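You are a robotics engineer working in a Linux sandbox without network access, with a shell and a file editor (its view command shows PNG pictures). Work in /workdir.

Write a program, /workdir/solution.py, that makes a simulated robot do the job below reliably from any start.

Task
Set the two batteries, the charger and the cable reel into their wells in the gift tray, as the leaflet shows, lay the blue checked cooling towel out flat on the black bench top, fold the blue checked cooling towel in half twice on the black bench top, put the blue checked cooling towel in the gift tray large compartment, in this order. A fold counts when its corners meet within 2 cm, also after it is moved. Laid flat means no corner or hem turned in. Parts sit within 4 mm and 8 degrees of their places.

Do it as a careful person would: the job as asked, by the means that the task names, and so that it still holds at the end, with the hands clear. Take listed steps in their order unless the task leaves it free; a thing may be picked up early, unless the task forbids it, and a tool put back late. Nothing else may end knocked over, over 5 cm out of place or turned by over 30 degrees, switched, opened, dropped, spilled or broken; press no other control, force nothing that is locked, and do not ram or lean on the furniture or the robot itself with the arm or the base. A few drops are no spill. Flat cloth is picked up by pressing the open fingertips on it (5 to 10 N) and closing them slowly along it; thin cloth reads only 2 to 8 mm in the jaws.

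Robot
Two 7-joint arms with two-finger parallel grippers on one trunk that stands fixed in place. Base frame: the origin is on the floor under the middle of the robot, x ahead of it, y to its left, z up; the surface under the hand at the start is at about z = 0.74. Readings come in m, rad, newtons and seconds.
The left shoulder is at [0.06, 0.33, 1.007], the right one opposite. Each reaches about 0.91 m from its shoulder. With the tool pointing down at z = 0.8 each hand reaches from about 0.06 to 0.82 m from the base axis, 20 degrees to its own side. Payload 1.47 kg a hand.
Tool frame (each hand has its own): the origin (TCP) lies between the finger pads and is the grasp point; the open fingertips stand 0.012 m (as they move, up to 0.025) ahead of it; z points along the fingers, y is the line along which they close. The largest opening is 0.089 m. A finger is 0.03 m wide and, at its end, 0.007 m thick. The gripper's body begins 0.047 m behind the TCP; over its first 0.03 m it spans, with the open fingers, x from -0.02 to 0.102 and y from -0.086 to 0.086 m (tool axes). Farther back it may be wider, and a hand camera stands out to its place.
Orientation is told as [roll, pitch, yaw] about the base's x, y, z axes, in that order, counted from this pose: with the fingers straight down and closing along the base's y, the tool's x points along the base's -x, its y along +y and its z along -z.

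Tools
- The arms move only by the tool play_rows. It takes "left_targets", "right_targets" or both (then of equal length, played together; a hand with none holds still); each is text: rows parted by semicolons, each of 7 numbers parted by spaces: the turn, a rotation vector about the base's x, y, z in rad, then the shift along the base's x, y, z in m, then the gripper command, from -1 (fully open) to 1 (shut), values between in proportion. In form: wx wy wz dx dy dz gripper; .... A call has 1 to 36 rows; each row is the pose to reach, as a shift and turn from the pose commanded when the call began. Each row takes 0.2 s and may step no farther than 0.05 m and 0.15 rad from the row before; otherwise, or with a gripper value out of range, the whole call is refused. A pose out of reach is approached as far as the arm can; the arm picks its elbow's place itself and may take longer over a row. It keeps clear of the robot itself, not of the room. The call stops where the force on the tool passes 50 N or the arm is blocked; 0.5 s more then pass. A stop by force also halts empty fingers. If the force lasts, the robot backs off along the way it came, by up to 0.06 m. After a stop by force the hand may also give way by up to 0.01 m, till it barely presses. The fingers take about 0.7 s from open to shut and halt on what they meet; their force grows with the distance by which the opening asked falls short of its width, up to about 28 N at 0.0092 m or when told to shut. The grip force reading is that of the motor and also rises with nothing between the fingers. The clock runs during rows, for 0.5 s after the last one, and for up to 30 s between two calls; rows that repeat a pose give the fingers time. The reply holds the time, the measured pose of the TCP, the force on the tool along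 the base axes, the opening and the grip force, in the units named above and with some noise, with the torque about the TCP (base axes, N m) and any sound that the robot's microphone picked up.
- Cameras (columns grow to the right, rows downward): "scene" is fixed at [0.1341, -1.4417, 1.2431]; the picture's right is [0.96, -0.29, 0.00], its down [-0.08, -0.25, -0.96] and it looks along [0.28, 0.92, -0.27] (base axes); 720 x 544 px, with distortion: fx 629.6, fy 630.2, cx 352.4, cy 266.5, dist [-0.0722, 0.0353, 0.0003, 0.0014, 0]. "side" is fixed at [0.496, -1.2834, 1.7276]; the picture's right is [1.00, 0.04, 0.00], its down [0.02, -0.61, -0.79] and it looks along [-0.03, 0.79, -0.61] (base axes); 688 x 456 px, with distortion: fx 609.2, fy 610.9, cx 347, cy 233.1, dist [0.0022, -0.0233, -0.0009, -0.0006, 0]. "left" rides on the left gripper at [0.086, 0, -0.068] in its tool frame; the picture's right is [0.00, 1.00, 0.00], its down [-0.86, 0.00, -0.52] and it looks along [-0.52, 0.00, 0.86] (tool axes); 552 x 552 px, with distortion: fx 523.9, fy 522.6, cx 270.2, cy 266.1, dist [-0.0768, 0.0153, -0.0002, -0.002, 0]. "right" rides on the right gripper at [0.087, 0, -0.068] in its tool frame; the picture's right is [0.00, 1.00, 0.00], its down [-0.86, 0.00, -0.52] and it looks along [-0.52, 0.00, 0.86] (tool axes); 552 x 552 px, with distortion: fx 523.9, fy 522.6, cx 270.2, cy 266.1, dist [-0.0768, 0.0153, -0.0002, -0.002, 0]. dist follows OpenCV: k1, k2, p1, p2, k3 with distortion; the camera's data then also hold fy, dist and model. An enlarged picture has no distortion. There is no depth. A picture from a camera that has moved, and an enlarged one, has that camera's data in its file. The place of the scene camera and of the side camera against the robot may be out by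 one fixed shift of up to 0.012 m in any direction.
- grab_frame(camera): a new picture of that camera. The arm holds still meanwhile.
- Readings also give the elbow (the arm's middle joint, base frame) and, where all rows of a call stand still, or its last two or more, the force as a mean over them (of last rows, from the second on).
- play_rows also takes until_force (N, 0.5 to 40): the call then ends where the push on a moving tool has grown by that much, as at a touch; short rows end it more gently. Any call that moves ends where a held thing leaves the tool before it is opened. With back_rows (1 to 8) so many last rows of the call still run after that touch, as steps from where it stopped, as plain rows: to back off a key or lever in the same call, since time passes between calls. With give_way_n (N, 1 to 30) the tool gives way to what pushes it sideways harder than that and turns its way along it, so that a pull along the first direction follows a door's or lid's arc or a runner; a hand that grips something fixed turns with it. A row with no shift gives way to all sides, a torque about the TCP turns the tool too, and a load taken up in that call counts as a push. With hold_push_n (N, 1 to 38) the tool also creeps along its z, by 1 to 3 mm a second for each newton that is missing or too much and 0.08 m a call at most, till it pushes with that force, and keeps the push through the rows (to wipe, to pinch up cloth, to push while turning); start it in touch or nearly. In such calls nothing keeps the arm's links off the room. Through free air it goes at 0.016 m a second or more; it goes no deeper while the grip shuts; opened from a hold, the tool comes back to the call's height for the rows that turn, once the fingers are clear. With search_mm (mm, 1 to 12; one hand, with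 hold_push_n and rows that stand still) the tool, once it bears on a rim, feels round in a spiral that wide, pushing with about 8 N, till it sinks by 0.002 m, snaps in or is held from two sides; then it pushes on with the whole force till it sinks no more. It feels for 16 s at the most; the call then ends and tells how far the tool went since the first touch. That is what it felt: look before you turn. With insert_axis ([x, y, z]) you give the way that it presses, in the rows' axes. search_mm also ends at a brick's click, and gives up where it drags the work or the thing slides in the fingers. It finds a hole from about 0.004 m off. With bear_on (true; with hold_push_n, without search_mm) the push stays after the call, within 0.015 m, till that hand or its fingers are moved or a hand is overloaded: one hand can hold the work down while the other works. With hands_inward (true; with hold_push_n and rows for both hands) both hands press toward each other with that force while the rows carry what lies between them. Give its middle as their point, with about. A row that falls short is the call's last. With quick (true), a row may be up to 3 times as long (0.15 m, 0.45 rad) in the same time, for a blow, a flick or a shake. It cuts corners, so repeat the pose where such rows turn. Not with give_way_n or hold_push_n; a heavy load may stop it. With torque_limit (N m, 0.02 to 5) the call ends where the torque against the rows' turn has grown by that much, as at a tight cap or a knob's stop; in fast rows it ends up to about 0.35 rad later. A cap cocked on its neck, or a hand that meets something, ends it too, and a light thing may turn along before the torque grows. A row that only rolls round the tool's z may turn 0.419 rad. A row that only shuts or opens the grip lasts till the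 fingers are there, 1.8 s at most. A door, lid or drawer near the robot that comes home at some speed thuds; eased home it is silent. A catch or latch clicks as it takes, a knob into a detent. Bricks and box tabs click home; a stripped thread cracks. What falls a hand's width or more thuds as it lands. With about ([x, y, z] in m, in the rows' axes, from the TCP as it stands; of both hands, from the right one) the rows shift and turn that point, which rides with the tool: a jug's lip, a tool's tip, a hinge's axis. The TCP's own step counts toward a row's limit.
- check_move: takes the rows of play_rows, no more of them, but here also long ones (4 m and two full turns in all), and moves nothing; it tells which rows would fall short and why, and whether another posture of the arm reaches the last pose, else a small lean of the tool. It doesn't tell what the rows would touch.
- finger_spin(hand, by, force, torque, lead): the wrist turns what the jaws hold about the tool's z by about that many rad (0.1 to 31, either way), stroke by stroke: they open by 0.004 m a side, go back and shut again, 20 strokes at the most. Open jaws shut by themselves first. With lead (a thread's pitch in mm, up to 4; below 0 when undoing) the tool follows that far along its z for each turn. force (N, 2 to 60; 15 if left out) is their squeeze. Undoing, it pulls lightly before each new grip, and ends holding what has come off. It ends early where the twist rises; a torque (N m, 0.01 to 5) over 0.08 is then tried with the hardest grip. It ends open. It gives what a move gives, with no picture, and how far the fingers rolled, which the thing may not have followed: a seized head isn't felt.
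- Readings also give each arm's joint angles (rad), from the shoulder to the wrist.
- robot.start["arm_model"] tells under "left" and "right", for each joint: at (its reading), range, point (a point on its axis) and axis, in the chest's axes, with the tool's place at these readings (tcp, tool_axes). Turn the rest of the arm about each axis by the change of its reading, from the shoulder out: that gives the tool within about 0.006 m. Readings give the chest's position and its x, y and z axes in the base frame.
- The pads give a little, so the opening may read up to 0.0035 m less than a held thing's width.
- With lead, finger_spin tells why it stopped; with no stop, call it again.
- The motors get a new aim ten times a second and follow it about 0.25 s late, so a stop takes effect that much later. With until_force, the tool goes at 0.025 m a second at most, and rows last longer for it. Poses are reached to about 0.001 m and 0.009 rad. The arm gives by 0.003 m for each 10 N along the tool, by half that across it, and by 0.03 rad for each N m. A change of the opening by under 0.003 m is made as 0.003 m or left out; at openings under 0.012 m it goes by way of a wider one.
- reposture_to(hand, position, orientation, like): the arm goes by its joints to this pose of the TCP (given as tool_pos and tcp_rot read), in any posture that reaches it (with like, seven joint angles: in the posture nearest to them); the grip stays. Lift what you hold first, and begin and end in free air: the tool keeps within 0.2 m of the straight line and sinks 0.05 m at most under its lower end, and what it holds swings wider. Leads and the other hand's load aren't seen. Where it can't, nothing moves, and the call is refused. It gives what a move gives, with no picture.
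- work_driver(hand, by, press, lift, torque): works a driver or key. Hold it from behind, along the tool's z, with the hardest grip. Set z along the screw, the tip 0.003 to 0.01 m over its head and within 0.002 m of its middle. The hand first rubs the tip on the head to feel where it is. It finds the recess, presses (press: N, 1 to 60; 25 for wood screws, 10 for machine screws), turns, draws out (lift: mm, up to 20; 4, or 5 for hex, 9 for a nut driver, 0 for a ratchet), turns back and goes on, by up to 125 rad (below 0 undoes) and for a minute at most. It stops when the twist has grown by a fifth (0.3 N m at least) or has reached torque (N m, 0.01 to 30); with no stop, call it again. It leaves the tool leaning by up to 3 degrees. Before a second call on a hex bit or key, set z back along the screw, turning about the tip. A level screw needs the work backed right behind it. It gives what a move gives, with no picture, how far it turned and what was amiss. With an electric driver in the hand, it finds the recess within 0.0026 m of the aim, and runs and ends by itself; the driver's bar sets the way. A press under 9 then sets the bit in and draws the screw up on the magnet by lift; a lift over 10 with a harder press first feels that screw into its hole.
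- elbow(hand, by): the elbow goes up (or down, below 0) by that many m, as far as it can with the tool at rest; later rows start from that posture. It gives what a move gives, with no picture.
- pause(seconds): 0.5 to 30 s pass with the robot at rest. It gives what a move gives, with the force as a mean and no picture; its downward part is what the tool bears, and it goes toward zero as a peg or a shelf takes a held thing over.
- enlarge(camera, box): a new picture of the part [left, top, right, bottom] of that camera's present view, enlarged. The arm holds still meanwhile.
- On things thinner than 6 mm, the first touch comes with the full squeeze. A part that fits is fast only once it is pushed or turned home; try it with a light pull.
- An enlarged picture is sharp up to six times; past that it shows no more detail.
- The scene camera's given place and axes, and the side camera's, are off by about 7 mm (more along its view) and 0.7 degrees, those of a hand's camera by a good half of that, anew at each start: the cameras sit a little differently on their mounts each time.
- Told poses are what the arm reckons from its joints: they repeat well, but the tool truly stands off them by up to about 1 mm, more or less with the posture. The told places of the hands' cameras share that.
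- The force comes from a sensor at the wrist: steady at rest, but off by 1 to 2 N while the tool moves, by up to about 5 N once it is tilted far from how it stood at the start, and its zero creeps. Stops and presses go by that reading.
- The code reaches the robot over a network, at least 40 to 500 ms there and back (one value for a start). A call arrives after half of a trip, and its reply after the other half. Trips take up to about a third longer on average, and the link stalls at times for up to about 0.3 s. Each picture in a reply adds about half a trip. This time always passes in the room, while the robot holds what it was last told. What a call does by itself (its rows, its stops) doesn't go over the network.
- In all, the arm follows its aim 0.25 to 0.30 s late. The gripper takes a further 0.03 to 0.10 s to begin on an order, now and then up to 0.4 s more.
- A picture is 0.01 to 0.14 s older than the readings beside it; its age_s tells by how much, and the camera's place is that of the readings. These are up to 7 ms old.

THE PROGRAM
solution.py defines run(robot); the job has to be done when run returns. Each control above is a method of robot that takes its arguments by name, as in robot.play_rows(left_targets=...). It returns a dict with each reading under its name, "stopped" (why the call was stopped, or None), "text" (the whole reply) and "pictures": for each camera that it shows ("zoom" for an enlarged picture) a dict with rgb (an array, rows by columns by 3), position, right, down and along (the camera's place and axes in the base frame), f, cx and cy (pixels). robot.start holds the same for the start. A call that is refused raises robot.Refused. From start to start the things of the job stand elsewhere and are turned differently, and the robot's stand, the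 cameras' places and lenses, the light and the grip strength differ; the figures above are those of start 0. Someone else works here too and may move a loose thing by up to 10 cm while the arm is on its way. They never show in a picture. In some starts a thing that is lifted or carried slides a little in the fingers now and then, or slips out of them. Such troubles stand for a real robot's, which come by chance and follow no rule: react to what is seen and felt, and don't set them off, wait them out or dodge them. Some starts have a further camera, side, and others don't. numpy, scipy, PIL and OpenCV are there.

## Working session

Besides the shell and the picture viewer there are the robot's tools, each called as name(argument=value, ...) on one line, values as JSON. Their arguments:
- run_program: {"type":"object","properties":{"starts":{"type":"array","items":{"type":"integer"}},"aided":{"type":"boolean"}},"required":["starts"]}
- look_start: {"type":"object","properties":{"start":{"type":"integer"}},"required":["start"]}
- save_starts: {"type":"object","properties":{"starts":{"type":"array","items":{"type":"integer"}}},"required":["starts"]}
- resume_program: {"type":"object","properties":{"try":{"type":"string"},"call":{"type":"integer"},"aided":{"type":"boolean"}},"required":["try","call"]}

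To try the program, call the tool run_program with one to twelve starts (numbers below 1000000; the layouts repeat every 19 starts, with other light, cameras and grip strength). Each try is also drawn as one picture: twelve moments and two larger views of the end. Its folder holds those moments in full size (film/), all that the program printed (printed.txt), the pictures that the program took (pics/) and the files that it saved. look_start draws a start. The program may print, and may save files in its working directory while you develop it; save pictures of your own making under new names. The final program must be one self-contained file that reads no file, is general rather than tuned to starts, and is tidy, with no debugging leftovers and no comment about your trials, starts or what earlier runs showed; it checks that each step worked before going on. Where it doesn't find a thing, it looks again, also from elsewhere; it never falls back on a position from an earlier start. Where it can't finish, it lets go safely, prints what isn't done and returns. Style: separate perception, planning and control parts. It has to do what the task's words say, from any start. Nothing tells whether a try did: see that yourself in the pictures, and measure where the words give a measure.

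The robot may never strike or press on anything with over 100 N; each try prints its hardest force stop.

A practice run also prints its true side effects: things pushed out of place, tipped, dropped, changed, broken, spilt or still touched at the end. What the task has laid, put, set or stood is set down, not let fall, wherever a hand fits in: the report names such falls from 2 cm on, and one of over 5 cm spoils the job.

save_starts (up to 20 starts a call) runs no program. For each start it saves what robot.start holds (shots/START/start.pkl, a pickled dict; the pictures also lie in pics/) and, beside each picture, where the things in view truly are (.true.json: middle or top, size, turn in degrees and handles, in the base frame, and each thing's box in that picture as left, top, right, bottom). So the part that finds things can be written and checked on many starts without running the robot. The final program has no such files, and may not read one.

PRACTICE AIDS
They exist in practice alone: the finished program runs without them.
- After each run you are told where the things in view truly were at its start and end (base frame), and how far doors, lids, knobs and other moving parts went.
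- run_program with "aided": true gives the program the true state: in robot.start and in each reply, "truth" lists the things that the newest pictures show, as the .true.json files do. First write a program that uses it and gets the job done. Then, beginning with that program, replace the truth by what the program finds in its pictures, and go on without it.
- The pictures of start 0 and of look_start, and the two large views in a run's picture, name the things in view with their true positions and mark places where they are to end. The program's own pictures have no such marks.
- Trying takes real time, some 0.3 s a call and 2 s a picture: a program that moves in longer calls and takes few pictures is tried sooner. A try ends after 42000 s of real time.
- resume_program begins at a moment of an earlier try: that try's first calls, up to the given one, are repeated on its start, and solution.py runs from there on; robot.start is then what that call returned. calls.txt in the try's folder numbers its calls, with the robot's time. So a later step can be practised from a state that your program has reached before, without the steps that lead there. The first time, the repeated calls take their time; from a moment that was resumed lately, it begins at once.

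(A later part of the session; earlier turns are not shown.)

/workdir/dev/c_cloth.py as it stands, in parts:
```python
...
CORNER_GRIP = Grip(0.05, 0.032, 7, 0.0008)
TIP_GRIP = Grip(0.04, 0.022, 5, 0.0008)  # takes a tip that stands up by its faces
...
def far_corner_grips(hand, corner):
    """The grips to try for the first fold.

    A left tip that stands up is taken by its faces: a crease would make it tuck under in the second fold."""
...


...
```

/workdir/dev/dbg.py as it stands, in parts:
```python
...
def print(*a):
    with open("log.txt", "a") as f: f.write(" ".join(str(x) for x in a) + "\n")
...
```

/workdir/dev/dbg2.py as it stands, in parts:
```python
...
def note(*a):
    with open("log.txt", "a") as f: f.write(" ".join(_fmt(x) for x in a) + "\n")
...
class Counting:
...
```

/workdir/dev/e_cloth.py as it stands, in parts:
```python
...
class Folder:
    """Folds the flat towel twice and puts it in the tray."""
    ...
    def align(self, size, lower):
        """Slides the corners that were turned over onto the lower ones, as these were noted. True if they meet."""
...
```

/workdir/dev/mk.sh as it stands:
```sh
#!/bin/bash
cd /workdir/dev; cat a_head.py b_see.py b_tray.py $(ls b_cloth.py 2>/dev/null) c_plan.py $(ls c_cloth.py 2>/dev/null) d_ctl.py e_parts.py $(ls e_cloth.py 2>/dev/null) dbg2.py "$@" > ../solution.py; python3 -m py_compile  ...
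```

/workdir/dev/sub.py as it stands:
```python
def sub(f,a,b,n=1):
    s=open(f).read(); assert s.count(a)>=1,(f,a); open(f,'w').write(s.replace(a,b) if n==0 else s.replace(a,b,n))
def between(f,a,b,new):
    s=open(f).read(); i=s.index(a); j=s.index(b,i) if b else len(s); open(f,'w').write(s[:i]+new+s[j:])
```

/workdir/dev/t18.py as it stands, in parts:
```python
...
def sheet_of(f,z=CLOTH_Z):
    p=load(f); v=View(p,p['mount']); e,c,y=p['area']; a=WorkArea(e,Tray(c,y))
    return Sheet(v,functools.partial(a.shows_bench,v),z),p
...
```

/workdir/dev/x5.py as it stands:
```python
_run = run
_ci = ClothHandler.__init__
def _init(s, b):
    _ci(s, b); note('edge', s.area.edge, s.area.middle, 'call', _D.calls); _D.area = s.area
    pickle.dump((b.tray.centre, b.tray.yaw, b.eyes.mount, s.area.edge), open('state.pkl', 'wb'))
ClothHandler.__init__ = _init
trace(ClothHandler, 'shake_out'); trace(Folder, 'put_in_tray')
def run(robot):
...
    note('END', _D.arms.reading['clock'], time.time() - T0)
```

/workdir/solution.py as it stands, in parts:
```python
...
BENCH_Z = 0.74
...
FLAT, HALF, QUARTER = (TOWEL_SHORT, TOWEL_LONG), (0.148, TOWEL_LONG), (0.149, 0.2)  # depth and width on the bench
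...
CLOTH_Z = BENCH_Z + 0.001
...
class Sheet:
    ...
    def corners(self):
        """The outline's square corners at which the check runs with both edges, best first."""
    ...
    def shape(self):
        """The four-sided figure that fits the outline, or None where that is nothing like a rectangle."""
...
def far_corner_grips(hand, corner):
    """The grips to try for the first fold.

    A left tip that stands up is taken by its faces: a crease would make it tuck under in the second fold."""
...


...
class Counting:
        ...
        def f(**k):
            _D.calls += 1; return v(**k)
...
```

run_program(starts=[38,39,40,41,42,43,44,45,46,47,48,49], aided=true)

```text
start 38: the program crashed; ended at 388 s after 231 calls; force stops 0; side effects: none; picture: runs/093_start38/film.png
truly, at the start (base frame, m): gift battery middle [0.278, 0.015, 0.749], turned 154.0 degrees; gift battery middle [0.258, -0.27, 0.749], turned -28.0 degrees; charger middle [0.265, -0.406, 0.751], turned -78.0 degrees; cable reel middle [0.434, -0.031, 0.749], turned -34.0 degrees; blue checked cooling towel middle [0.558, 0.331, 0.759], its own corners [[0.511, 0.412, 0.741], [0.466, 0.367, 0.741], [0.682, 0.285, 0.746], [0.694, 0.401, 0.741]], 30% lying open; black bench top top [0.57, 0.03, 0.74], turned 90.0 degrees; gift tray large compartment top [0.46, -0.241, 0.744], turned -90.0 degrees; gift tray middle [0.46, -0.29, 0.755], turned -90.0 degrees; leaflet middle [0.734, -0.309, 0.873], turned -87.0 degrees
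truly, at the end (base frame, m): gift battery middle [0.366, -0.389, 0.754], turned 0.0 degrees; gift battery middle [0.409, -0.389, 0.753], turned 0.0 degrees; charger middle [0.468, -0.389, 0.755], turned -90.0 degrees; cable reel middle [0.54, -0.389, 0.753], turned -34.0 degrees; blue checked cooling towel middle [0.417, 0.204, 0.741], its own corners [[0.564, 0.022, 0.751], [0.275, 0.006, 0.741], [0.267, 0.401, 0.744], [0.559, 0.4, 0.751]], 98% lying open; black bench top top [0.57, 0.03, 0.74], turned 90.0 degrees; gift tray large compartment top [0.46, -0.241, 0.744], turned -90.0 degrees; gift tray middle [0.46, -0.29, 0.755], turned -90.0 degrees; leaflet middle [0.734, -0.309, 0.873], turned -87.0 degrees
Traceback (most recent call last):
  File "solution.py", line 2357, in run
    _run(Counting(robot)); note('END', _D.arms.reading['clock'], time.time() - T0)
    ~~~~^^^^^^^^^^^^^^^^^
  File "solution.py", line 2223, in run
    steps[0][1](bench)
    ~~~~~~~~~~~^^^^^^^
  File "solution.py", line 2205, in pack_towel
    folded = folder.fold_twice()
  File "solution.py", line 2042, in fold_twice
    if fold():
       ~~~~^^
  File "solution.py", line 2061, in fold_lengthwise
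    grip, start = cloth.pinch_by_any(hand, far_corner_grips(hand, seen[hand]), spots[hand], yaws[hand])
                                           ~~~~~~~~~~~~~~~~^^^^^^^^^^^^^^^^^^
  File "solution.py", line 1057, in far_corner_grips
    return [TIP_GRIP] * (hand == "left" and corner.blunt > 0.003) + [CORNER_GRIP, replace(CORNER_GRIP, depth=0.037)]
           ~~~~~~~~~~~^~~~~~~~~~~~~~~~~~~~~~~~~~~~~~~~~~~~~~~~~~~
TypeError: can't multiply sequence by non-int of type 'numpy.bool'

start 39: the program crashed; ended at 545 s after 293 calls; force stops 0; side effects: none; picture: runs/093_start39/film.png
truly, at the start (base frame, m): gift battery middle [0.539, -0.101, 0.749], turned 150.0 degrees; gift battery middle [0.404, -0.262, 0.749], turned -50.0 degrees; charger middle [0.418, -0.407, 0.751], turned -82.0 degrees; cable reel middle [0.51, 0.066, 0.749], turned -112.0 degrees; blue checked cooling towel middle [0.574, 0.339, 0.76], its own corners [[0.513, 0.396, 0.742], [0.474, 0.321, 0.741], [0.713, 0.323, 0.746], [0.672, 0.421, 0.741]], 24% lying open; black bench top top [0.72, -0.02, 0.74], turned 90.0 degrees; gift tray large compartment top [0.61, -0.291, 0.744], turned -90.0 degrees; gift tray middle [0.61, -0.34, 0.755], turned -90.0 degrees
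truly, at the end (base frame, m): gift battery middle [0.515, -0.441, 0.754], turned 0.0 degrees; gift battery middle [0.557, -0.439, 0.753], turned 0.0 degrees; charger middle [0.617, -0.441, 0.755], turned -90.0 degrees; cable reel middle [0.687, -0.439, 0.753], turned -111.0 degrees; blue checked cooling towel middle [0.539, 0.125, 0.741], its own corners [[0.691, -0.063, 0.749], [0.406, -0.073, 0.75], [0.385, 0.318, 0.744], [0.67, 0.316, 0.751]], 100% lying open; black bench top top [0.72, -0.02, 0.74], turned 90.0 degrees; gift tray large compartment top [0.61, -0.291, 0.744], turned -90.0 degrees; leaflet middle [0.871, -0.263, 0.873], turned -88.0 degrees; gift tray middle [0.61, -0.34, 0.755], turned -90.0 degrees
Traceback (most recent call last):
  File "solution.py", line 2357, in run
    _run(Counting(robot)); note('END', _D.arms.reading['clock'], time.time() - T0)
    ~~~~^^^^^^^^^^^^^^^^^
  File "solution.py", line 2223, in run
    steps[0][1](bench)
    ~~~~~~~~~~~^^^^^^^
  File "solution.py", line 2205, in pack_towel
    folded = folder.fold_twice()
  File "solution.py", line 2042, in fold_twice
    if fold():
       ~~~~^^
  File "solution.py", line 2061, in fold_lengthwise
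    grip, start = cloth.pinch_by_any(hand, far_corner_grips(hand, seen[hand]), spots[hand], yaws[hand])
                                           ~~~~~~~~~~~~~~~~^^^^^^^^^^^^^^^^^^
  File "solution.py", line 1057, in far_corner_grips
    return [TIP_GRIP] * (hand == "left" and corner.blunt > 0.003) + [CORNER_GRIP, replace(CORNER_GRIP, depth=0.037)]
           ~~~~~~~~~~~^~~~~~~~~~~~~~~~~~~~~~~~~~~~~~~~~~~~~~~~~~~
TypeError: can't multiply sequence by non-int of type 'numpy.bool'

start 40: the program crashed; ended at 410 s after 224 calls; force stops 0; side effects: none; picture: runs/093_start40/film.png
truly, at the start (base frame, m): gift battery middle [0.488, 0.038, 0.749], turned -98.0 degrees; gift battery middle [0.417, -0.225, 0.749], turned 79.0 degrees; charger middle [0.423, -0.382, 0.751], turned -110.0 degrees; cable reel middle [0.576, -0.104, 0.749], turned 63.0 degrees; blue checked cooling towel middle [0.65, 0.381, 0.758], its own corners [[0.583, 0.434, 0.741], [0.541, 0.366, 0.741], [0.757, 0.375, 0.742], [0.744, 0.485, 0.741]], 29% lying open; black bench top top [0.72, -0.02, 0.74], turned 90.0 degrees; gift tray large compartment top [0.61, -0.291, 0.744], turned -90.0 degrees; gift tray middle [0.61, -0.34, 0.755], turned -90.0 degrees; leaflet middle [0.905, -0.311, 0.873], turned -85.0 degrees
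truly, at the end (base frame, m): gift battery middle [0.558, -0.438, 0.754], turned 0.0 degrees; gift battery middle [0.515, -0.44, 0.753], turned 0.0 degrees; charger middle [0.619, -0.44, 0.755], turned -90.0 degrees; cable reel middle [0.69, -0.439, 0.753], turned 61.0 degrees; blue checked cooling towel middle [0.536, 0.119, 0.741], its own corners [[0.683, -0.063, 0.755], [0.404, -0.073, 0.759], [0.386, 0.314, 0.741], [0.677, 0.315, 0.75]], 98% lying open; black bench top top [0.72, -0.02, 0.74], turned 90.0 degrees; gift tray large compartment top [0.61, -0.291, 0.744], turned -90.0 degrees; gift tray middle [0.61, -0.34, 0.755], turned -90.0 degrees; leaflet middle [0.905, -0.311, 0.873], turned -85.0 degrees
Traceback (most recent call last):
  File "solution.py", line 2357, in run
    _run(Counting(robot)); note('END', _D.arms.reading['clock'], time.time() - T0)
    ~~~~^^^^^^^^^^^^^^^^^
  File "solution.py", line 2223, in run
    steps[0][1](bench)
    ~~~~~~~~~~~^^^^^^^
  File "solution.py", line 2205, in pack_towel
    folded = folder.fold_twice()
  File "solution.py", line 2042, in fold_twice
    if fold():
       ~~~~^^
  File "solution.py", line 2061, in fold_lengthwise
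    grip, start = cloth.pinch_by_any(hand, far_corner_grips(hand, seen[hand]), spots[hand], yaws[hand])
                                           ~~~~~~~~~~~~~~~~^^^^^^^^^^^^^^^^^^
  File "solution.py", line 1057, in far_corner_grips
    return [TIP_GRIP] * (hand == "left" and corner.blunt > 0.003) + [CORNER_GRIP, replace(CORNER_GRIP, depth=0.037)]
           ~~~~~~~~~~~^~~~~~~~~~~~~~~~~~~~~~~~~~~~~~~~~~~~~~~~~~~
TypeError: can't multiply sequence by non-int of type 'numpy.bool'

start 41: the program crashed; ended at 502 s after 241 calls; force stops 0; side effects: none; picture: runs/093_start41/film.png
truly, at the start (base frame, m): gift battery middle [0.286, -0.175, 0.749], turned 32.0 degrees; gift battery middle [0.322, -0.037, 0.749], turned 176.0 degrees; charger middle [0.314, -0.354, 0.751], turned 91.0 degrees; cable reel middle [0.31, 0.077, 0.749], turned -21.0 degrees; blue checked cooling towel middle [0.591, 0.446, 0.757], its own corners [[0.529, 0.506, 0.741], [0.492, 0.44, 0.741], [0.719, 0.453, 0.742], [0.753, 0.472, 0.741]], 29% lying open; black bench top top [0.62, 0.13, 0.74], turned 90.0 degrees; gift tray large compartment top [0.51, -0.141, 0.744], turned -90.0 degrees; gift tray middle [0.51, -0.19, 0.755], turned -90.0 degrees
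truly, at the end (base frame, m): gift battery middle [0.459, -0.289, 0.754], turned 1.0 degrees; gift battery middle [0.417, -0.29, 0.754], turned 0.0 degrees; charger middle [0.519, -0.29, 0.755], turned -90.0 degrees; cable reel middle [0.592, -0.288, 0.753], turned -55.0 degrees; blue checked cooling towel middle [0.439, 0.226, 0.741], its own corners [[0.588, 0.043, 0.747], [0.302, 0.028, 0.749], [0.29, 0.423, 0.742], [0.582, 0.421, 0.749]], 99% lying open; black bench top top [0.62, 0.13, 0.74], turned 90.0 degrees; gift tray large compartment top [0.51, -0.141, 0.744], turned -90.0 degrees; gift tray middle [0.51, -0.19, 0.755], turned -90.0 degrees; leaflet middle [0.849, -0.127, 0.873], turned -93.0 degrees
Traceback (most recent call last):
  File "solution.py", line 2357, in run
    _run(Counting(robot)); note('END', _D.arms.reading['clock'], time.time() - T0)
    ~~~~^^^^^^^^^^^^^^^^^
  File "solution.py", line 2223, in run
    steps[0][1](bench)
    ~~~~~~~~~~~^^^^^^^
  File "solution.py", line 2205, in pack_towel
    folded = folder.fold_twice()
  File "solution.py", line 2042, in fold_twice
    if fold():
       ~~~~^^
  File "solution.py", line 2061, in fold_lengthwise
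    grip, start = cloth.pinch_by_any(hand, far_corner_grips(hand, seen[hand]), spots[hand], yaws[hand])
                                           ~~~~~~~~~~~~~~~~^^^^^^^^^^^^^^^^^^
  File "solution.py", line 1057, in far_corner_grips
    return [TIP_GRIP] * (hand == "left" and corner.blunt > 0.003) + [CORNER_GRIP, replace(CORNER_GRIP, depth=0.037)]
           ~~~~~~~~~~~^~~~~~~~~~~~~~~~~~~~~~~~~~~~~~~~~~~~~~~~~~~
TypeError: can't multiply sequence by non-int of type 'numpy.bool'

start 42: the program crashed; ended at 401 s after 242 calls; force stops 0; side effects: none; picture: runs/093_start42/film.png
truly, at the start (base frame, m): gift battery middle [0.376, 0.132, 0.749], turned 64.0 degrees; gift battery middle [0.321, -0.077, 0.749], turned 61.0 degrees; charger middle [0.428, -0.449, 0.751], turned 168.0 degrees; cable reel middle [0.43, -0.004, 0.749], turned -61.0 degrees; blue checked cooling towel middle [0.573, 0.427, 0.756], its own corners [[0.507, 0.471, 0.741], [0.468, 0.398, 0.741], [0.692, 0.441, 0.741], [0.69, 0.535, 0.741]], 31% lying open; black bench top top [0.62, 0.08, 0.74], turned 90.0 degrees; gift tray large compartment top [0.51, -0.191, 0.744], turned -90.0 degrees; gift tray middle [0.51, -0.24, 0.755], turned -90.0 degrees; leaflet middle [0.795, -0.242, 0.873], turned -78.0 degrees
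truly, at the end (base frame, m): gift battery middle [0.458, -0.34, 0.754], turned 0.0 degrees; gift battery middle [0.415, -0.339, 0.753], turned 0.0 degrees; charger middle [0.518, -0.341, 0.755], turned -90.0 degrees; cable reel middle [0.591, -0.34, 0.753], turned -58.0 degrees; blue checked cooling towel middle [0.444, 0.226, 0.741], its own corners [[0.59, 0.043, 0.758], [0.309, 0.024, 0.741], [0.291, 0.419, 0.741], [0.583, 0.422, 0.75]], 99% lying open; black bench top top [0.62, 0.08, 0.74], turned 90.0 degrees; gift tray large compartment top [0.51, -0.191, 0.744], turned -90.0 degrees; gift tray middle [0.51, -0.24, 0.755], turned -90.0 degrees; leaflet middle [0.795, -0.242, 0.873], turned -78.0 degrees
Traceback (most recent call last):
  File "solution.py", line 2357, in run
    _run(Counting(robot)); note('END', _D.arms.reading['clock'], time.time() - T0)
    ~~~~^^^^^^^^^^^^^^^^^
  File "solution.py", line 2223, in run
    steps[0][1](bench)
    ~~~~~~~~~~~^^^^^^^
  File "solution.py", line 2205, in pack_towel
    folded = folder.fold_twice()
  File "solution.py", line 2042, in fold_twice
    if fold():
       ~~~~^^
  File "solution.py", line 2061, in fold_lengthwise
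    grip, start = cloth.pinch_by_any(hand, far_corner_grips(hand, seen[hand]), spots[hand], yaws[hand])
                                           ~~~~~~~~~~~~~~~~^^^^^^^^^^^^^^^^^^
  File "solution.py", line 1057, in far_corner_grips
    return [TIP_GRIP] * (hand == "left" and corner.blunt > 0.003) + [CORNER_GRIP, replace(CORNER_GRIP, depth=0.037)]
           ~~~~~~~~~~~^~~~~~~~~~~~~~~~~~~~~~~~~~~~~~~~~~~~~~~~~~~
TypeError: can't multiply sequence by non-int of type 'numpy.bool'

start 43: the program crashed; ended at 1019 s after 567 calls; force stops 0; side effects: none; picture: runs/093_start43/film.png
truly, at the start (base frame, m): gift battery middle [0.317, -0.113, 0.749], turned 12.0 degrees; gift battery middle [0.326, -0.209, 0.749], turned 50.0 degrees; charger middle [0.404, -0.402, 0.751], turned 16.0 degrees; cable reel middle [0.35, 0.033, 0.749], turned 7.0 degrees; blue checked cooling towel middle [0.567, 0.47, 0.758], its own corners [[0.529, 0.548, 0.741], [0.461, 0.5, 0.741], [0.695, 0.42, 0.749], [0.695, 0.502, 0.741]], 27% lying open; black bench top top [0.62, 0.13, 0.74], turned 90.0 degrees; gift tray large compartment top [0.51, -0.141, 0.744], turned -90.0 degrees; gift tray middle [0.51, -0.19, 0.755], turned -90.0 degrees
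truly, at the end (base frame, m): gift battery middle [0.415, -0.289, 0.754], turned 0.0 degrees; gift battery middle [0.458, -0.29, 0.754], turned 0.0 degrees; charger middle [0.518, -0.291, 0.755], turned -90.0 degrees; cable reel middle [0.59, -0.29, 0.753], turned -16.0 degrees; blue checked cooling towel middle [0.447, 0.231, 0.741], its own corners [[0.597, 0.038, 0.745], [0.308, 0.031, 0.747], [0.296, 0.423, 0.741], [0.585, 0.425, 0.75]], 99% lying open; black bench top top [0.62, 0.13, 0.74], turned 90.0 degrees; gift tray large compartment top [0.51, -0.141, 0.744], turned -90.0 degrees; gift tray middle [0.51, -0.19, 0.755], turned -90.0 degrees; leaflet middle [0.824, -0.18, 0.873], turned -80.0 degrees
Traceback (most recent call last):
  File "solution.py", line 2357, in run
    _run(Counting(robot)); note('END', _D.arms.reading['clock'], time.time() - T0)
    ~~~~^^^^^^^^^^^^^^^^^
  File "solution.py", line 2223, in run
    steps[0][1](bench)
    ~~~~~~~~~~~^^^^^^^
  File "solution.py", line 2205, in pack_towel
    folded = folder.fold_twice()
  File "solution.py", line 2042, in fold_twice
    if fold():
       ~~~~^^
  File "solution.py", line 2061, in fold_lengthwise
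    grip, start = cloth.pinch_by_any(hand, far_corner_grips(hand, seen[hand]), spots[hand], yaws[hand])
                                           ~~~~~~~~~~~~~~~~^^^^^^^^^^^^^^^^^^
  File "solution.py", line 1057, in far_corner_grips
    return [TIP_GRIP] * (hand == "left" and corner.blunt > 0.003) + [CORNER_GRIP, replace(CORNER_GRIP, depth=0.037)]
           ~~~~~~~~~~~^~~~~~~~~~~~~~~~~~~~~~~~~~~~~~~~~~~~~~~~~~~
TypeError: can't multiply sequence by non-int of type 'numpy.bool'

start 44: the program crashed; ended at 1083 s after 568 calls; force stops 0; side effects: none; picture: runs/093_start44/film.png
truly, at the start (base frame, m): gift battery middle [0.492, 0.223, 0.749], turned -96.0 degrees; gift battery middle [0.323, -0.044, 0.749], turned -94.0 degrees; charger middle [0.322, -0.263, 0.751], turned 9.0 degrees; cable reel middle [0.473, 0.093, 0.749], turned -98.0 degrees; blue checked cooling towel middle [0.56, 0.485, 0.757], its own corners [[0.533, 0.569, 0.741], [0.462, 0.522, 0.741], [0.642, 0.404, 0.749], [0.724, 0.524, 0.741]], 32% lying open; black bench top top [0.62, 0.13, 0.74], turned 90.0 degrees; gift tray large compartment top [0.51, -0.141, 0.744], turned -90.0 degrees; gift tray middle [0.51, -0.19, 0.755], turned -90.0 degrees; leaflet middle [0.77, -0.144, 0.873], turned -93.0 degrees
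truly, at the end (base frame, m): gift battery middle [0.415, -0.29, 0.753], turned 1.0 degrees; gift battery middle [0.459, -0.29, 0.754], turned 0.0 degrees; charger middle [0.517, -0.291, 0.755], turned -90.0 degrees; cable reel middle [0.589, -0.29, 0.753], turned -99.0 degrees; blue checked cooling towel middle [0.442, 0.237, 0.741], its own corners [[0.294, 0.045, 0.741], [0.582, 0.041, 0.75], [0.59, 0.427, 0.741], [0.302, 0.435, 0.741]], 100% lying open; black bench top top [0.62, 0.13, 0.74], turned 90.0 degrees; gift tray large compartment top [0.51, -0.141, 0.744], turned -90.0 degrees; leaflet middle [0.77, -0.144, 0.873], turned -93.0 degrees; gift tray middle [0.51, -0.19, 0.755], turned -90.0 degrees
Traceback (most recent call last):
  File "solution.py", line 2357, in run
    _run(Counting(robot)); note('END', _D.arms.reading['clock'], time.time() - T0)
    ~~~~^^^^^^^^^^^^^^^^^
  File "solution.py", line 2223, in run
    steps[0][1](bench)
    ~~~~~~~~~~~^^^^^^^
  File "solution.py", line 2205, in pack_towel
    folded = folder.fold_twice()
  File "solution.py", line 2042, in fold_twice
    if fold():
       ~~~~^^
  File "solution.py", line 2061, in fold_lengthwise
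    grip, start = cloth.pinch_by_any(hand, far_corner_grips(hand, seen[hand]), spots[hand], yaws[hand])
                                           ~~~~~~~~~~~~~~~~^^^^^^^^^^^^^^^^^^
  File "solution.py", line 1057, in far_corner_grips
    return [TIP_GRIP] * (hand == "left" and corner.blunt > 0.003) + [CORNER_GRIP, replace(CORNER_GRIP, depth=0.037)]
           ~~~~~~~~~~~^~~~~~~~~~~~~~~~~~~~~~~~~~~~~~~~~~~~~~~~~~~
TypeError: can't multiply sequence by non-int of type 'numpy.bool'

start 45: the program crashed; ended at 444 s after 226 calls; force stops 0; side effects: none; picture: runs/093_start45/film.png
truly, at the start (base frame, m): gift battery middle [0.409, 0.118, 0.749], turned -82.0 degrees; gift battery middle [0.265, -0.27, 0.749], turned -175.0 degrees; charger middle [0.384, -0.498, 0.751], turned 147.0 degrees; cable reel middle [0.284, -0.079, 0.749], turned -93.0 degrees; blue checked cooling towel middle [0.419, 0.325, 0.758], its own corners [[0.397, 0.416, 0.741], [0.326, 0.383, 0.741], [0.5, 0.247, 0.741], [0.558, 0.369, 0.741]], 27% lying open; black bench top top [0.57, 0.03, 0.74], turned 90.0 degrees; gift tray large compartment top [0.46, -0.241, 0.744], turned -90.0 degrees; gift tray middle [0.46, -0.29, 0.755], turned -90.0 degrees; leaflet middle [0.78, -0.241, 0.873], turned -100.0 degrees
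truly, at the end (base frame, m): gift battery middle [0.365, -0.389, 0.753], turned -1.0 degrees; gift battery middle [0.408, -0.39, 0.754], turned 0.0 degrees; charger middle [0.468, -0.389, 0.755], turned -90.0 degrees; cable reel middle [0.539, -0.391, 0.753], turned -133.0 degrees; blue checked cooling towel middle [0.42, 0.205, 0.741], its own corners [[0.566, 0.018, 0.751], [0.278, 0.005, 0.746], [0.27, 0.401, 0.743], [0.562, 0.401, 0.75]], 100% lying open; black bench top top [0.57, 0.03, 0.74], turned 90.0 degrees; gift tray large compartment top [0.46, -0.241, 0.744], turned -90.0 degrees; leaflet middle [0.78, -0.241, 0.873], turned -100.0 degrees; gift tray middle [0.46, -0.29, 0.755], turned -90.0 degrees
Traceback (most recent call last):
  File "solution.py", line 2357, in run
    _run(Counting(robot)); note('END', _D.arms.reading['clock'], time.time() - T0)
    ~~~~^^^^^^^^^^^^^^^^^
  File "solution.py", line 2223, in run
    steps[0][1](bench)
    ~~~~~~~~~~~^^^^^^^
  File "solution.py", line 2205, in pack_towel
    folded = folder.fold_twice()
  File "solution.py", line 2042, in fold_twice
    if fold():
       ~~~~^^
  File "solution.py", line 2061, in fold_lengthwise
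    grip, start = cloth.pinch_by_any(hand, far_corner_grips(hand, seen[hand]), spots[hand], yaws[hand])
                                           ~~~~~~~~~~~~~~~~^^^^^^^^^^^^^^^^^^
  File "solution.py", line 1057, in far_corner_grips
    return [TIP_GRIP] * (hand == "left" and corner.blunt > 0.003) + [CORNER_GRIP, replace(CORNER_GRIP, depth=0.037)]
           ~~~~~~~~~~~^~~~~~~~~~~~~~~~~~~~~~~~~~~~~~~~~~~~~~~~~~~
TypeError: can't multiply sequence by non-int of type 'numpy.bool'

start 46: the program crashed; ended at 458 s after 235 calls; force stops 0; side effects: none; picture: runs/093_start46/film.png
truly, at the start (base frame, m): gift battery middle [0.387, -0.179, 0.749], turned 14.0 degrees; gift battery middle [0.445, 0.004, 0.749], turned -126.0 degrees; charger middle [0.369, -0.394, 0.751], turned 27.0 degrees; cable reel middle [0.524, -0.04, 0.749], turned -97.0 degrees; blue checked cooling towel middle [0.635, 0.386, 0.756], its own corners [[0.574, 0.431, 0.741], [0.522, 0.37, 0.741], [0.751, 0.408, 0.742], [0.757, 0.475, 0.741]], 30% lying open; black bench top top [0.67, -0.02, 0.74], turned 90.0 degrees; gift tray large compartment top [0.56, -0.291, 0.744], turned -90.0 degrees; gift tray middle [0.56, -0.34, 0.755], turned -90.0 degrees
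truly, at the end (base frame, m): gift battery middle [0.508, -0.439, 0.754], turned 0.0 degrees; gift battery middle [0.466, -0.441, 0.754], turned 0.0 degrees; charger middle [0.568, -0.441, 0.755], turned -91.0 degrees; cable reel middle [0.641, -0.44, 0.753], turned -100.0 degrees; blue checked cooling towel middle [0.494, 0.148, 0.741], its own corners [[0.646, -0.034, 0.749], [0.367, -0.056, 0.749], [0.336, 0.337, 0.741], [0.625, 0.348, 0.751]], 98% lying open; black bench top top [0.67, -0.02, 0.74], turned 90.0 degrees; gift tray large compartment top [0.56, -0.291, 0.744], turned -90.0 degrees; leaflet middle [0.832, -0.302, 0.873], turned -99.0 degrees; gift tray middle [0.56, -0.34, 0.755], turned -90.0 degrees
Traceback (most recent call last):
  File "solution.py", line 2357, in run
    _run(Counting(robot)); note('END', _D.arms.reading['clock'], time.time() - T0)
    ~~~~^^^^^^^^^^^^^^^^^
  File "solution.py", line 2223, in run
    steps[0][1](bench)
    ~~~~~~~~~~~^^^^^^^
  File "solution.py", line 2205, in pack_towel
    folded = folder.fold_twice()
  File "solution.py", line 2042, in fold_twice
    if fold():
       ~~~~^^
  File "solution.py", line 2061, in fold_lengthwise
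    grip, start = cloth.pinch_by_any(hand, far_corner_grips(hand, seen[hand]), spots[hand], yaws[hand])
                                           ~~~~~~~~~~~~~~~~^^^^^^^^^^^^^^^^^^
  File "solution.py", line 1057, in far_corner_grips
    return [TIP_GRIP] * (hand == "left" and corner.blunt > 0.003) + [CORNER_GRIP, replace(CORNER_GRIP, depth=0.037)]
           ~~~~~~~~~~~^~~~~~~~~~~~~~~~~~~~~~~~~~~~~~~~~~~~~~~~~~~
TypeError: can't multiply sequence by non-int of type 'numpy.bool'

start 47: the program crashed; ended at 465 s after 230 calls; force stops 0; side effects: none; picture: runs/093_start47/film.png
truly, at the start (base frame, m): gift battery middle [0.348, 0.13, 0.749], turned 67.0 degrees; gift battery middle [0.258, -0.061, 0.749], turned 134.0 degrees; charger middle [0.29, -0.245, 0.751], turned -84.0 degrees; cable reel middle [0.391, 0.022, 0.749], turned -31.0 degrees; blue checked cooling towel middle [0.494, 0.434, 0.76], its own corners [[0.415, 0.488, 0.742], [0.397, 0.412, 0.741], [0.63, 0.461, 0.741], [0.6, 0.53, 0.741]], 27% lying open; black bench top top [0.57, 0.13, 0.74], turned 90.0 degrees; gift tray large compartment top [0.46, -0.141, 0.744], turned -90.0 degrees; gift tray middle [0.46, -0.19, 0.755], turned -90.0 degrees; leaflet middle [0.746, -0.04, 0.873], turned -86.0 degrees
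truly, at the end (base frame, m): gift battery middle [0.408, -0.291, 0.753], turned -1.0 degrees; gift battery middle [0.367, -0.289, 0.753], turned 0.0 degrees; charger middle [0.468, -0.291, 0.755], turned -90.0 degrees; cable reel middle [0.54, -0.289, 0.753], turned -34.0 degrees; blue checked cooling towel middle [0.421, 0.246, 0.741], its own corners [[0.563, 0.066, 0.744], [0.274, 0.05, 0.741], [0.278, 0.445, 0.744], [0.569, 0.436, 0.751]], 98% lying open; black bench top top [0.57, 0.13, 0.74], turned 90.0 degrees; gift tray large compartment top [0.46, -0.141, 0.744], turned -90.0 degrees; leaflet middle [0.746, -0.04, 0.873], turned -86.0 degrees; gift tray middle [0.46, -0.19, 0.755], turned -90.0 degrees
Traceback (most recent call last):
  File "solution.py", line 2357, in run
    _run(Counting(robot)); note('END', _D.arms.reading['clock'], time.time() - T0)
    ~~~~^^^^^^^^^^^^^^^^^
  File "solution.py", line 2223, in run
    steps[0][1](bench)
    ~~~~~~~~~~~^^^^^^^
  File "solution.py", line 2205, in pack_towel
    folded = folder.fold_twice()
  File "solution.py", line 2042, in fold_twice
    if fold():
       ~~~~^^
  File "solution.py", line 2061, in fold_lengthwise
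    grip, start = cloth.pinch_by_any(hand, far_corner_grips(hand, seen[hand]), spots[hand], yaws[hand])
                                           ~~~~~~~~~~~~~~~~^^^^^^^^^^^^^^^^^^
  File "solution.py", line 1057, in far_corner_grips
    return [TIP_GRIP] * (hand == "left" and corner.blunt > 0.003) + [CORNER_GRIP, replace(CORNER_GRIP, depth=0.037)]
           ~~~~~~~~~~~^~~~~~~~~~~~~~~~~~~~~~~~~~~~~~~~~~~~~~~~~~~
TypeError: can't multiply sequence by non-int of type 'numpy.bool'

start 48: the program crashed; ended at 679 s after 384 calls; force stops 0; side effects: none; picture: runs/093_start48/film.png
truly, at the start (base frame, m): gift battery middle [0.28, -0.245, 0.749], turned -168.0 degrees; gift battery middle [0.399, -0.455, 0.749], turned 145.0 degrees; charger middle [0.341, -0.277, 0.751], turned 60.0 degrees; cable reel middle [0.408, 0.089, 0.749], turned 85.0 degrees; blue checked cooling towel middle [0.589, 0.377, 0.757], its own corners [[0.544, 0.443, 0.741], [0.48, 0.394, 0.741], [0.72, 0.384, 0.741], [0.745, 0.411, 0.741]], 29% lying open; black bench top top [0.62, 0.08, 0.74], turned 90.0 degrees; gift tray large compartment top [0.51, -0.191, 0.744], turned -90.0 degrees; gift tray middle [0.51, -0.24, 0.755], turned -90.0 degrees
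truly, at the end (base frame, m): gift battery middle [0.416, -0.338, 0.754], turned -1.0 degrees; gift battery middle [0.459, -0.338, 0.754], turned 0.0 degrees; charger middle [0.518, -0.338, 0.755], turned -90.0 degrees; cable reel middle [0.591, -0.339, 0.753], turned 84.0 degrees; blue checked cooling towel middle [0.444, 0.227, 0.741], its own corners [[0.588, 0.423, 0.745], [0.298, 0.42, 0.741], [0.302, 0.027, 0.741], [0.581, 0.045, 0.758]], 98% lying open; black bench top top [0.62, 0.08, 0.74], turned 90.0 degrees; gift tray large compartment top [0.51, -0.19, 0.744], turned -90.0 degrees; gift tray middle [0.51, -0.239, 0.755], turned -90.0 degrees; leaflet middle [0.858, -0.256, 0.873], turned -93.0 degrees
Traceback (most recent call last):
  File "solution.py", line 2357, in run
    _run(Counting(robot)); note('END', _D.arms.reading['clock'], time.time() - T0)
    ~~~~^^^^^^^^^^^^^^^^^
  File "solution.py", line 2223, in run
    steps[0][1](bench)
    ~~~~~~~~~~~^^^^^^^
  File "solution.py", line 2205, in pack_towel
    folded = folder.fold_twice()
  File "solution.py", line 2042, in fold_twice
    if fold():
       ~~~~^^
  File "solution.py", line 2061, in fold_lengthwise
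    grip, start = cloth.pinch_by_any(hand, far_corner_grips(hand, seen[hand]), spots[hand], yaws[hand])
                                           ~~~~~~~~~~~~~~~~^^^^^^^^^^^^^^^^^^
  File "solution.py", line 1057, in far_corner_grips
    return [TIP_GRIP] * (hand == "left" and corner.blunt > 0.003) + [CORNER_GRIP, replace(CORNER_GRIP, depth=0.037)]
           ~~~~~~~~~~~^~~~~~~~~~~~~~~~~~~~~~~~~~~~~~~~~~~~~~~~~~~
TypeError: can't multiply sequence by non-int of type 'numpy.bool'

start 49: the program crashed; ended at 492 s after 230 calls; force stops 0; side effects: none; picture: runs/093_start49/film.png
truly, at the start (base frame, m): gift battery middle [0.49, -0.01, 0.749], turned -141.0 degrees; gift battery middle [0.355, -0.307, 0.749], turned -179.0 degrees; charger middle [0.358, -0.419, 0.751], turned -47.0 degrees; cable reel middle [0.409, 0.049, 0.749], turned -171.0 degrees; blue checked cooling towel middle [0.617, 0.35, 0.758], its own corners [[0.564, 0.42, 0.741], [0.512, 0.369, 0.741], [0.723, 0.357, 0.741], [0.75, 0.43, 0.741]], 32% lying open; black bench top top [0.67, 0.03, 0.74], turned 90.0 degrees; gift tray large compartment top [0.56, -0.241, 0.744], turned -90.0 degrees; gift tray middle [0.56, -0.29, 0.755], turned -90.0 degrees; leaflet middle [0.841, -0.231, 0.873], turned -98.0 degrees
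truly, at the end (base frame, m): gift battery middle [0.465, -0.39, 0.753], turned 0.0 degrees; gift battery middle [0.507, -0.39, 0.753], turned 0.0 degrees; charger middle [0.569, -0.389, 0.755], turned -90.0 degrees; cable reel middle [0.641, -0.39, 0.753], turned -178.0 degrees; blue checked cooling towel middle [0.486, 0.191, 0.741], its own corners [[0.633, 0.002, 0.748], [0.349, -0.008, 0.747], [0.336, 0.383, 0.742], [0.627, 0.386, 0.752]], 99% lying open; black bench top top [0.67, 0.03, 0.74], turned 90.0 degrees; gift tray large compartment top [0.56, -0.241, 0.744], turned -90.0 degrees; leaflet middle [0.841, -0.231, 0.873], turned -98.0 degrees; gift tray middle [0.56, -0.29, 0.755], turned -90.0 degrees
Traceback (most recent call last):
  File "solution.py", line 2357, in run
    _run(Counting(robot)); note('END', _D.arms.reading['clock'], time.time() - T0)
    ~~~~^^^^^^^^^^^^^^^^^
  File "solution.py", line 2223, in run
    steps[0][1](bench)
    ~~~~~~~~~~~^^^^^^^
  File "solution.py", line 2205, in pack_towel
    folded = folder.fold_twice()
  File "solution.py", line 2042, in fold_twice
    if fold():
       ~~~~^^
  File "solution.py", line 2061, in fold_lengthwise
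    grip, start = cloth.pinch_by_any(hand, far_corner_grips(hand, seen[hand]), spots[hand], yaws[hand])
                                           ~~~~~~~~~~~~~~~~^^^^^^^^^^^^^^^^^^
  File "solution.py", line 1057, in far_corner_grips
    return [TIP_GRIP] * (hand == "left" and corner.blunt > 0.003) + [CORNER_GRIP, replace(CORNER_GRIP, depth=0.037)]
           ~~~~~~~~~~~^~~~~~~~~~~~~~~~~~~~~~~~~~~~~~~~~~~~~~~~~~~
TypeError: can't multiply sequence by non-int of type 'numpy.bool'
```

```bash
cd /workdir/dev; ls ../runs | tail -3; cat > /tmp/p.py <<'EOF'
from sub import *
sub('c_cloth.py','''    return [TIP_GRIP] * (hand == "left" and corner.blunt > 0.003) + [CORNER_GRIP, replace(CORNER_GRIP, depth=0.037)]
''','''    grips = [CORNER_GRIP, replace(CORNER_GRIP, depth=0.037)]
    return [TIP_GRIP, *grips] if hand == "left" and corner.blunt > 0.003 else grips
''')
sub('x5.py','''    _run(Counting(robot)); note(''','''    try: _run(Counting(robot))
    except Exception:
        import traceback; note('CRASH', traceback.format_exc()); print('CRASH')
    note(''')
EOF
PYTHONPATH=. python3 /tmp/p.py; ./mk.sh x5.py
for d in ../runs/093_start*; do echo -n "$(basename $d | cut -c10-): "; sed -n '/^edge/,$p' $d/log.txt | awk '/^first/{printf "%s ",($2=="True"?"corner":"tip")} /^on top/{gsub(/[()]/,""); printf "%s ",($3>$4?"top":"BENEATH")} /^< lay_out/{printf "LAY "} /^< lay_tri/{printf "tri "} /^slipped/{printf "slip "} /^< shake/{printf "shake "} /^survey/{printf "(%.2f) ",$5} /^hover/{h=h" "$2":"$(NF-1); if($2=="left")l=$(NF-1); else r=$(NF-1)} END{print "| blunt",l,r}'; done; cat x18.py | head -30; cat xlib.py
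```

```text
093_start47
093_start48
093_start49
38: (0.30) corner tri top LAY (1.00) (1.00) | blunt 4.420 5.047
39: (0.23) tip slip (0.24) tip (0.45) corner tri top LAY (1.00) (1.01) | blunt 11.254 2.667
40: (0.29) corner tri top LAY (1.00) (1.00) | blunt 6.229 7.311
41: (0.28) corner tri top LAY (1.00) (1.00) | blunt 5.859 2.691
42: (0.31) corner tri top LAY (0.99) (1.00) | blunt 5.582 4.086
43: (0.27) corner BENEATH tri top slip (0.26) tip (0.37) corner tri BENEATH (0.58) corner slip (0.28) corner tri tri tri (0.58) LAY (0.99) (1.00) (1.00) LAY (1.01) (1.01) | blunt 5.458 1.975
44: (0.33) corner tri top slip (0.25) tip (0.49) corner tri tri tri (0.54) slip (0.32) tip (0.67) corner tri top LAY (1.00) (1.00) (1.01) LAY (1.01) (1.01) | blunt 3.365 6.006
45: (0.27) corner tri top LAY (1.00) (1.00) | blunt 5.989 4.153
46: (0.30) corner tri top LAY (0.99) (0.99) | blunt 4.500 4.121
47: (0.27) corner tri top LAY (0.98) (0.99) | blunt 7.506 0.000
48: (0.29) corner tri tri tri (0.60) LAY (0.97) (0.98) (0.98) LAY (1.00) (1.00) | blunt 0.978 7.851
49: (0.32) corner BENEATH tri top LAY (1.00) (1.00) | blunt 8.713 2.192
def run(robot):
    name, c, f = resume(robot); a = c.arms
    sheet = f.sheet = c.sheet(c.eyes.look('left')); c.last_seen = sheet.shape.middle
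    near_right, far_right, far_left, near_left = map(sheet.corner_by_check, sheet.shape.corners, f.phases)
    spots, targets = {"left": far_left, "right": far_right}, {"left": near_left, "right": near_right}
    turns = {hand: -SIDE[hand] * math.pi / 2 for hand in HANDS}; yaws = {h: jaw_yaw(h, spots[h], turns[h]) for h in HANDS}
    grips = {'left': replace(TIP_GRIP, **P.get('left', {})), 'right': replace(TIP_GRIP, **P.get('right', {}))}
    c.hover_over(grips, spots, yaws)
    for h, k in (('left', 2), ('right', 1)):
        q = c.sheet(c.eyes.look(h)).corner_by_check(spots[h], f.phases[k]); note('check', mm(q.p - spots[h].p), q.score)
    short = 0.007 * sheet.shape.middle_of("near").inward
    starts = c.pinch(grips, spots, yaws)
    paths = {h: fold_arc(h, starts[h], t.p + (grips[h].depth - .002) * t.inward + short, turns[h], -P.get('lean', .45) * t.inward, 0.1, P.get('end', .012)) for h, t in targets.items()}
    c.carry(paths, step=0.02)
    for h in HANDS: zoom(a, h, (126, 230, 426, 530))
    note('end', tips())
    c.release(*HANDS, opening=0.04)
    c.last_seen = (sheet.shape.middle + sheet.shape.middle_of("near").p) / 2
    if not P.get('go'): return c.survey()
    if not f.align(HALF, [near_left, near_right]) or not f.fold_across(): return
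    c.bench.park('right'); feel(c, 'left', f.sheet.outermost(f.sheet.shape.corners[0]), [.015, .03, .045, .08])
    if P['go'] > 1: note(f.put_in_tray())
def corners_rel(tag, corner, hand_tip=None):
    t = [t for t in _D.truth or [] if 'towel' in t['name']]
    if not t: return note(tag, 'no truth')
    c = np.array(t[0]['own_corners']); d = np.linalg.norm(c[:, None] - c, axis=2).max()
    f = lambda v: '%d,%d,%d' % (*mm(corner.edges @ (v[:2] - corner.p)), mm(v[2] - .741))
    note(tag, _D.n - 1, ' '.join(map(f, c)), 'SPREAD %.0f' % (d * 1000), '' if hand_tip is None else 'tips ' + f(hand_tip + BENCH_Z * UP))
def feel(c, hand, corner, depths):
    a, yaw, out = c.arms, jaw_yaw(hand, corner), []
    at = lambda d, h: tip_pose(hand, corner.p + d * corner.inward, h, yaw)
    a.approach({hand: at(depths[0], .04)})
    for d in depths:
        a.move({hand: at(d, .016)}, step=.015); a.move({hand: at(d, .012)}, settle=3); f0 = a.force(hand)[2]
        a.move({hand: at(d, 0.)}, step=.002, until_force=3)
        z = tips_of(a.pose[hand])[2]
        a.move({hand: a.pose[hand]}, settle=5, hold_push_n=4)
        out.append('%d:%.1f/%.1f(%.1f)' % (mm(d), z * 1000, tips_of(a.pose[hand])[2] * 1000, a.force(hand)[2] - f0))
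        a.move({hand: at(d, .016)})
    a.move({hand: at(d, .07)}); note('feel', *out)
_pinch = ClothHandler.pinch
def _p(s, grip, spots, yaws):
    r = _pinch(s, grip, spots, yaws)
    for h in spots: zoom(s.arms, h, (126, 230, 426, 530))
    t = [t for t in _D.truth or [] if 'towel' in t['name']]
    if t: note('gripped', _D.n - 1, *[mm(min(np.array(t[0]['own_corners']) - tips_of(s.arms.pose[h]) - BENCH_Z * UP, key=np.linalg.norm)) for h in spots])
    return r
ClothHandler.pinch = _p
```

```bash
cd /workdir/dev; cat > t28.py <<'EOF'
"""offline check of Folder.align on stored pictures"""
from t18 import sheet_of
from env import *
import types
mm = lambda v: (np.asarray(v) * 1000).round().astype(int)
class Unfinished(Exception): pass
exec(open('e_cloth.py').read())
class Stop(Exception): pass
def snap(run,n,z=CLOTH_Z):
    r,s=run.split('s'); return sheet_of(glob.glob('/workdir/runs/%s_start%s/snap_%03d_*.pkl'%(r,s,n))[0],z)
for run,flat,halves,quarts in [('092s31',61,(64,65,66),(69,)),('092s32',57,(60,61),(66,)),('092s36',87,(90,91),()),('074s27',45,(48,49,50),()),('074s28',51,(54,55),())]:
    sh,p=snap(run,flat); c=types.SimpleNamespace(arms=None,area=None); f=Folder(c,sh)
    nr,fr,fl,nl=map(sh.corner_by_check,sh.shape.corners,f.phases)
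    def smooth(*a): raise Stop
    c.smooth=smooth
    for size,ns in ((HALF,halves),(QUARTER,quarts)):
      for n in ns:
        s,p=snap(run,n,BENCH_Z+(.003 if size is HALF else .006)); c.survey=lambda *a: s; print(run,n,end=' ')
        try: f.align(size,[nl,nr] if size is HALF else [nr])
        except Stop: pass
print(far_corner_grips('left',sh.shape.corners[2]))
EOF
python3 t28.py; for s in 43 44 48; do grep -h '^second' ../runs/093_start$s/log.txt | cut -c1-60; done; python3 -m pyflakes ../solution.py 2>&1 | head
```

```text
092s31 64 align (array([-4,  0]), np.float64(1.4181040133085718)) (array([5, 1]), np.float64(1.3021747275296098))
092s31 65 align (array([-3, -2]), np.float64(1.433624820399698)) (array([30, -8]), np.float64(1.4059648852288285))
092s31 66 align (array([0, 0]), np.float64(1.4212531616468578)) (array([ 0, -4]), np.float64(1.4208648968098112))
092s31 69 align (array([ -9, -15]), np.float64(1.356962263604441))
092s32 60 align (array([3, 5]), np.float64(1.445386540211139)) (array([-5,  6]), np.float64(1.4493549238164032))
092s32 61 align (array([-3,  0]), np.float64(1.462275987813723)) (array([-4,  0]), np.float64(1.4325395178819662))
092s32 66 align (array([9, 2]), np.float64(1.42557524490719))
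092s36 90 align (array([-14,   7]), np.float64(1.4009959401946448)) (array([5, 0]), np.float64(1.4361974836610087))
092s36 91 align (array([-13,   5]), np.float64(1.4170374116730038)) (array([0, 0]), np.float64(1.4460294017157151))
074s27 48 align (array([-4,  0]), np.float64(1.4754552229948237)) (array([ 21, -16]), np.float64(0.7100267657767068))
074s27 49 align (array([ 0, -2]), np.float64(1.466536344703067)) (array([26, -7]), np.float64(1.4398031405765745))
074s27 50 align (array([0, 0]), np.float64(1.4644702364476485)) (array([0, 3]), np.float64(1.4194781943257964))
074s28 54 align (array([1, 7]), np.float64(1.453248333890758)) (array([7, 6]), np.float64(1.4397844864741745))
074s28 55 align (array([-4,  0]), np.float64(1.4755244439167712)) (array([-5,  3]), np.float64(1.3628623245281257))
[Grip(opening=0.05, depth=0.032, push=7, thick=0.0008, slide=0.0), Grip(opening=0.05, depth=0.037, push=7, thick=0.0008, slide=0.0)]
second 36 ((1.358 0.344) (0.670 0.444)) [[0.354,0.209,0.741]
second 38 ((1.393 0.382) (1.390 0.250)) [[0.341,0.165,0.741]
second 45 ((1.276 0.456) (1.086 0.389)) [[0.457,0.315,0.741]
second 47 ((1.430 0.375) (1.382 0.285)) [[0.334,0.317,0.742]
second 50 ((0.823 0.448)) [[0.466,0.533,0.761],[0.435,0.288,
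second 54 ((1.345 0.400) (0.520 0.255)) [[0.49,0.322,0.741],
second 56 ((1.216 0.267)) [[0.411,0.23,0.741],[0.578,0.044,0
second 58 ((0.932 0.267)) [[0.407,0.23,0.741],[0.582,0.044,0
second 37 ((1.359 0.446)) [[0.36,0.179,0.744],[0.42,0.092,0.
second 39 ((1.408 0.377) (1.372 0.246)) [[0.362,0.157,0.741]
second 46 ((1.032 0.468)) [[0.453,0.309,0.741],[0.469,0.532,
second 48 ((1.385 0.274)) [[0.345,0.312,0.742],[0.569,0.471,
second 50 ((1.391 0.274)) [[0.351,0.303,0.744],[0.568,0.473,
second 60 ((1.298 0.472)) [[0.439,0.234,0.741],[0.454,0.07,0
second 62 ((1.301 0.244) (1.206 0.376)) [[0.346,0.171,0.747]
second 36 ((1.103 0.443)) [[0.48,0.484,0.754],[0.421,0.268,0
second 38 ((1.294 0.251)) [[0.58,0.417,0.746],[0.353,0.288,0
second 40 ((1.292 0.254) (1.191 0.316)) [[0.579,0.409,0.747]
python3.13: No module named pyflakes
```

```bash
cd /workdir/dev; for d in ../runs/0{48,63,74,92,93}_start*; do sed -n '/^edge/,$p' $d/log.txt | awk -v n=$(basename $d) '/^  span/{s=$2} /^first/{o=o" |"} /^on top/{gsub(/[()]/,""); o=o" "($3>$4?"top":"BEN")} /^< lay_out/{o=o" LAY"} /^< lay_tri/{o=o" tri"substr(s,2,3)} /^survey/{if(p)o=o sprintf("(%.2f)",$5);p=0} /^< lay/{p=1} END{m=split(o,a,"|"); for(i=1;i<=m;i++) if(a[i]~/tri.*tri/) print n,a[i]}'; done
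```

```text
048_start19  tri.41 tri.40 tri.40(0.66) 
048_start24  tri.37 tri.37 tri.37(0.51) LAY(1.00)
063_start26  tri.39 tri.39 tri.39(0.33) 
074_start28  tri.45 tri.46 top LAY(1.01) LAY(1.01)
074_start29  tri.43 tri.43 tri.44(0.59) LAY(1.00) LAY(1.00)
074_start30  tri.44 tri.45 BEN LAY(0.44) 
092_start31  tri.43 tri.43 tri.43(0.59) LAY(0.81) 
093_start43  tri.40 tri.40 tri.40(0.58) LAY(0.99) LAY(1.01)
093_start44  tri.45 tri.45 tri.44(0.54) 
093_start48  tri.43 tri.42 tri.43(0.60) LAY(0.97) LAY(1.00)
```

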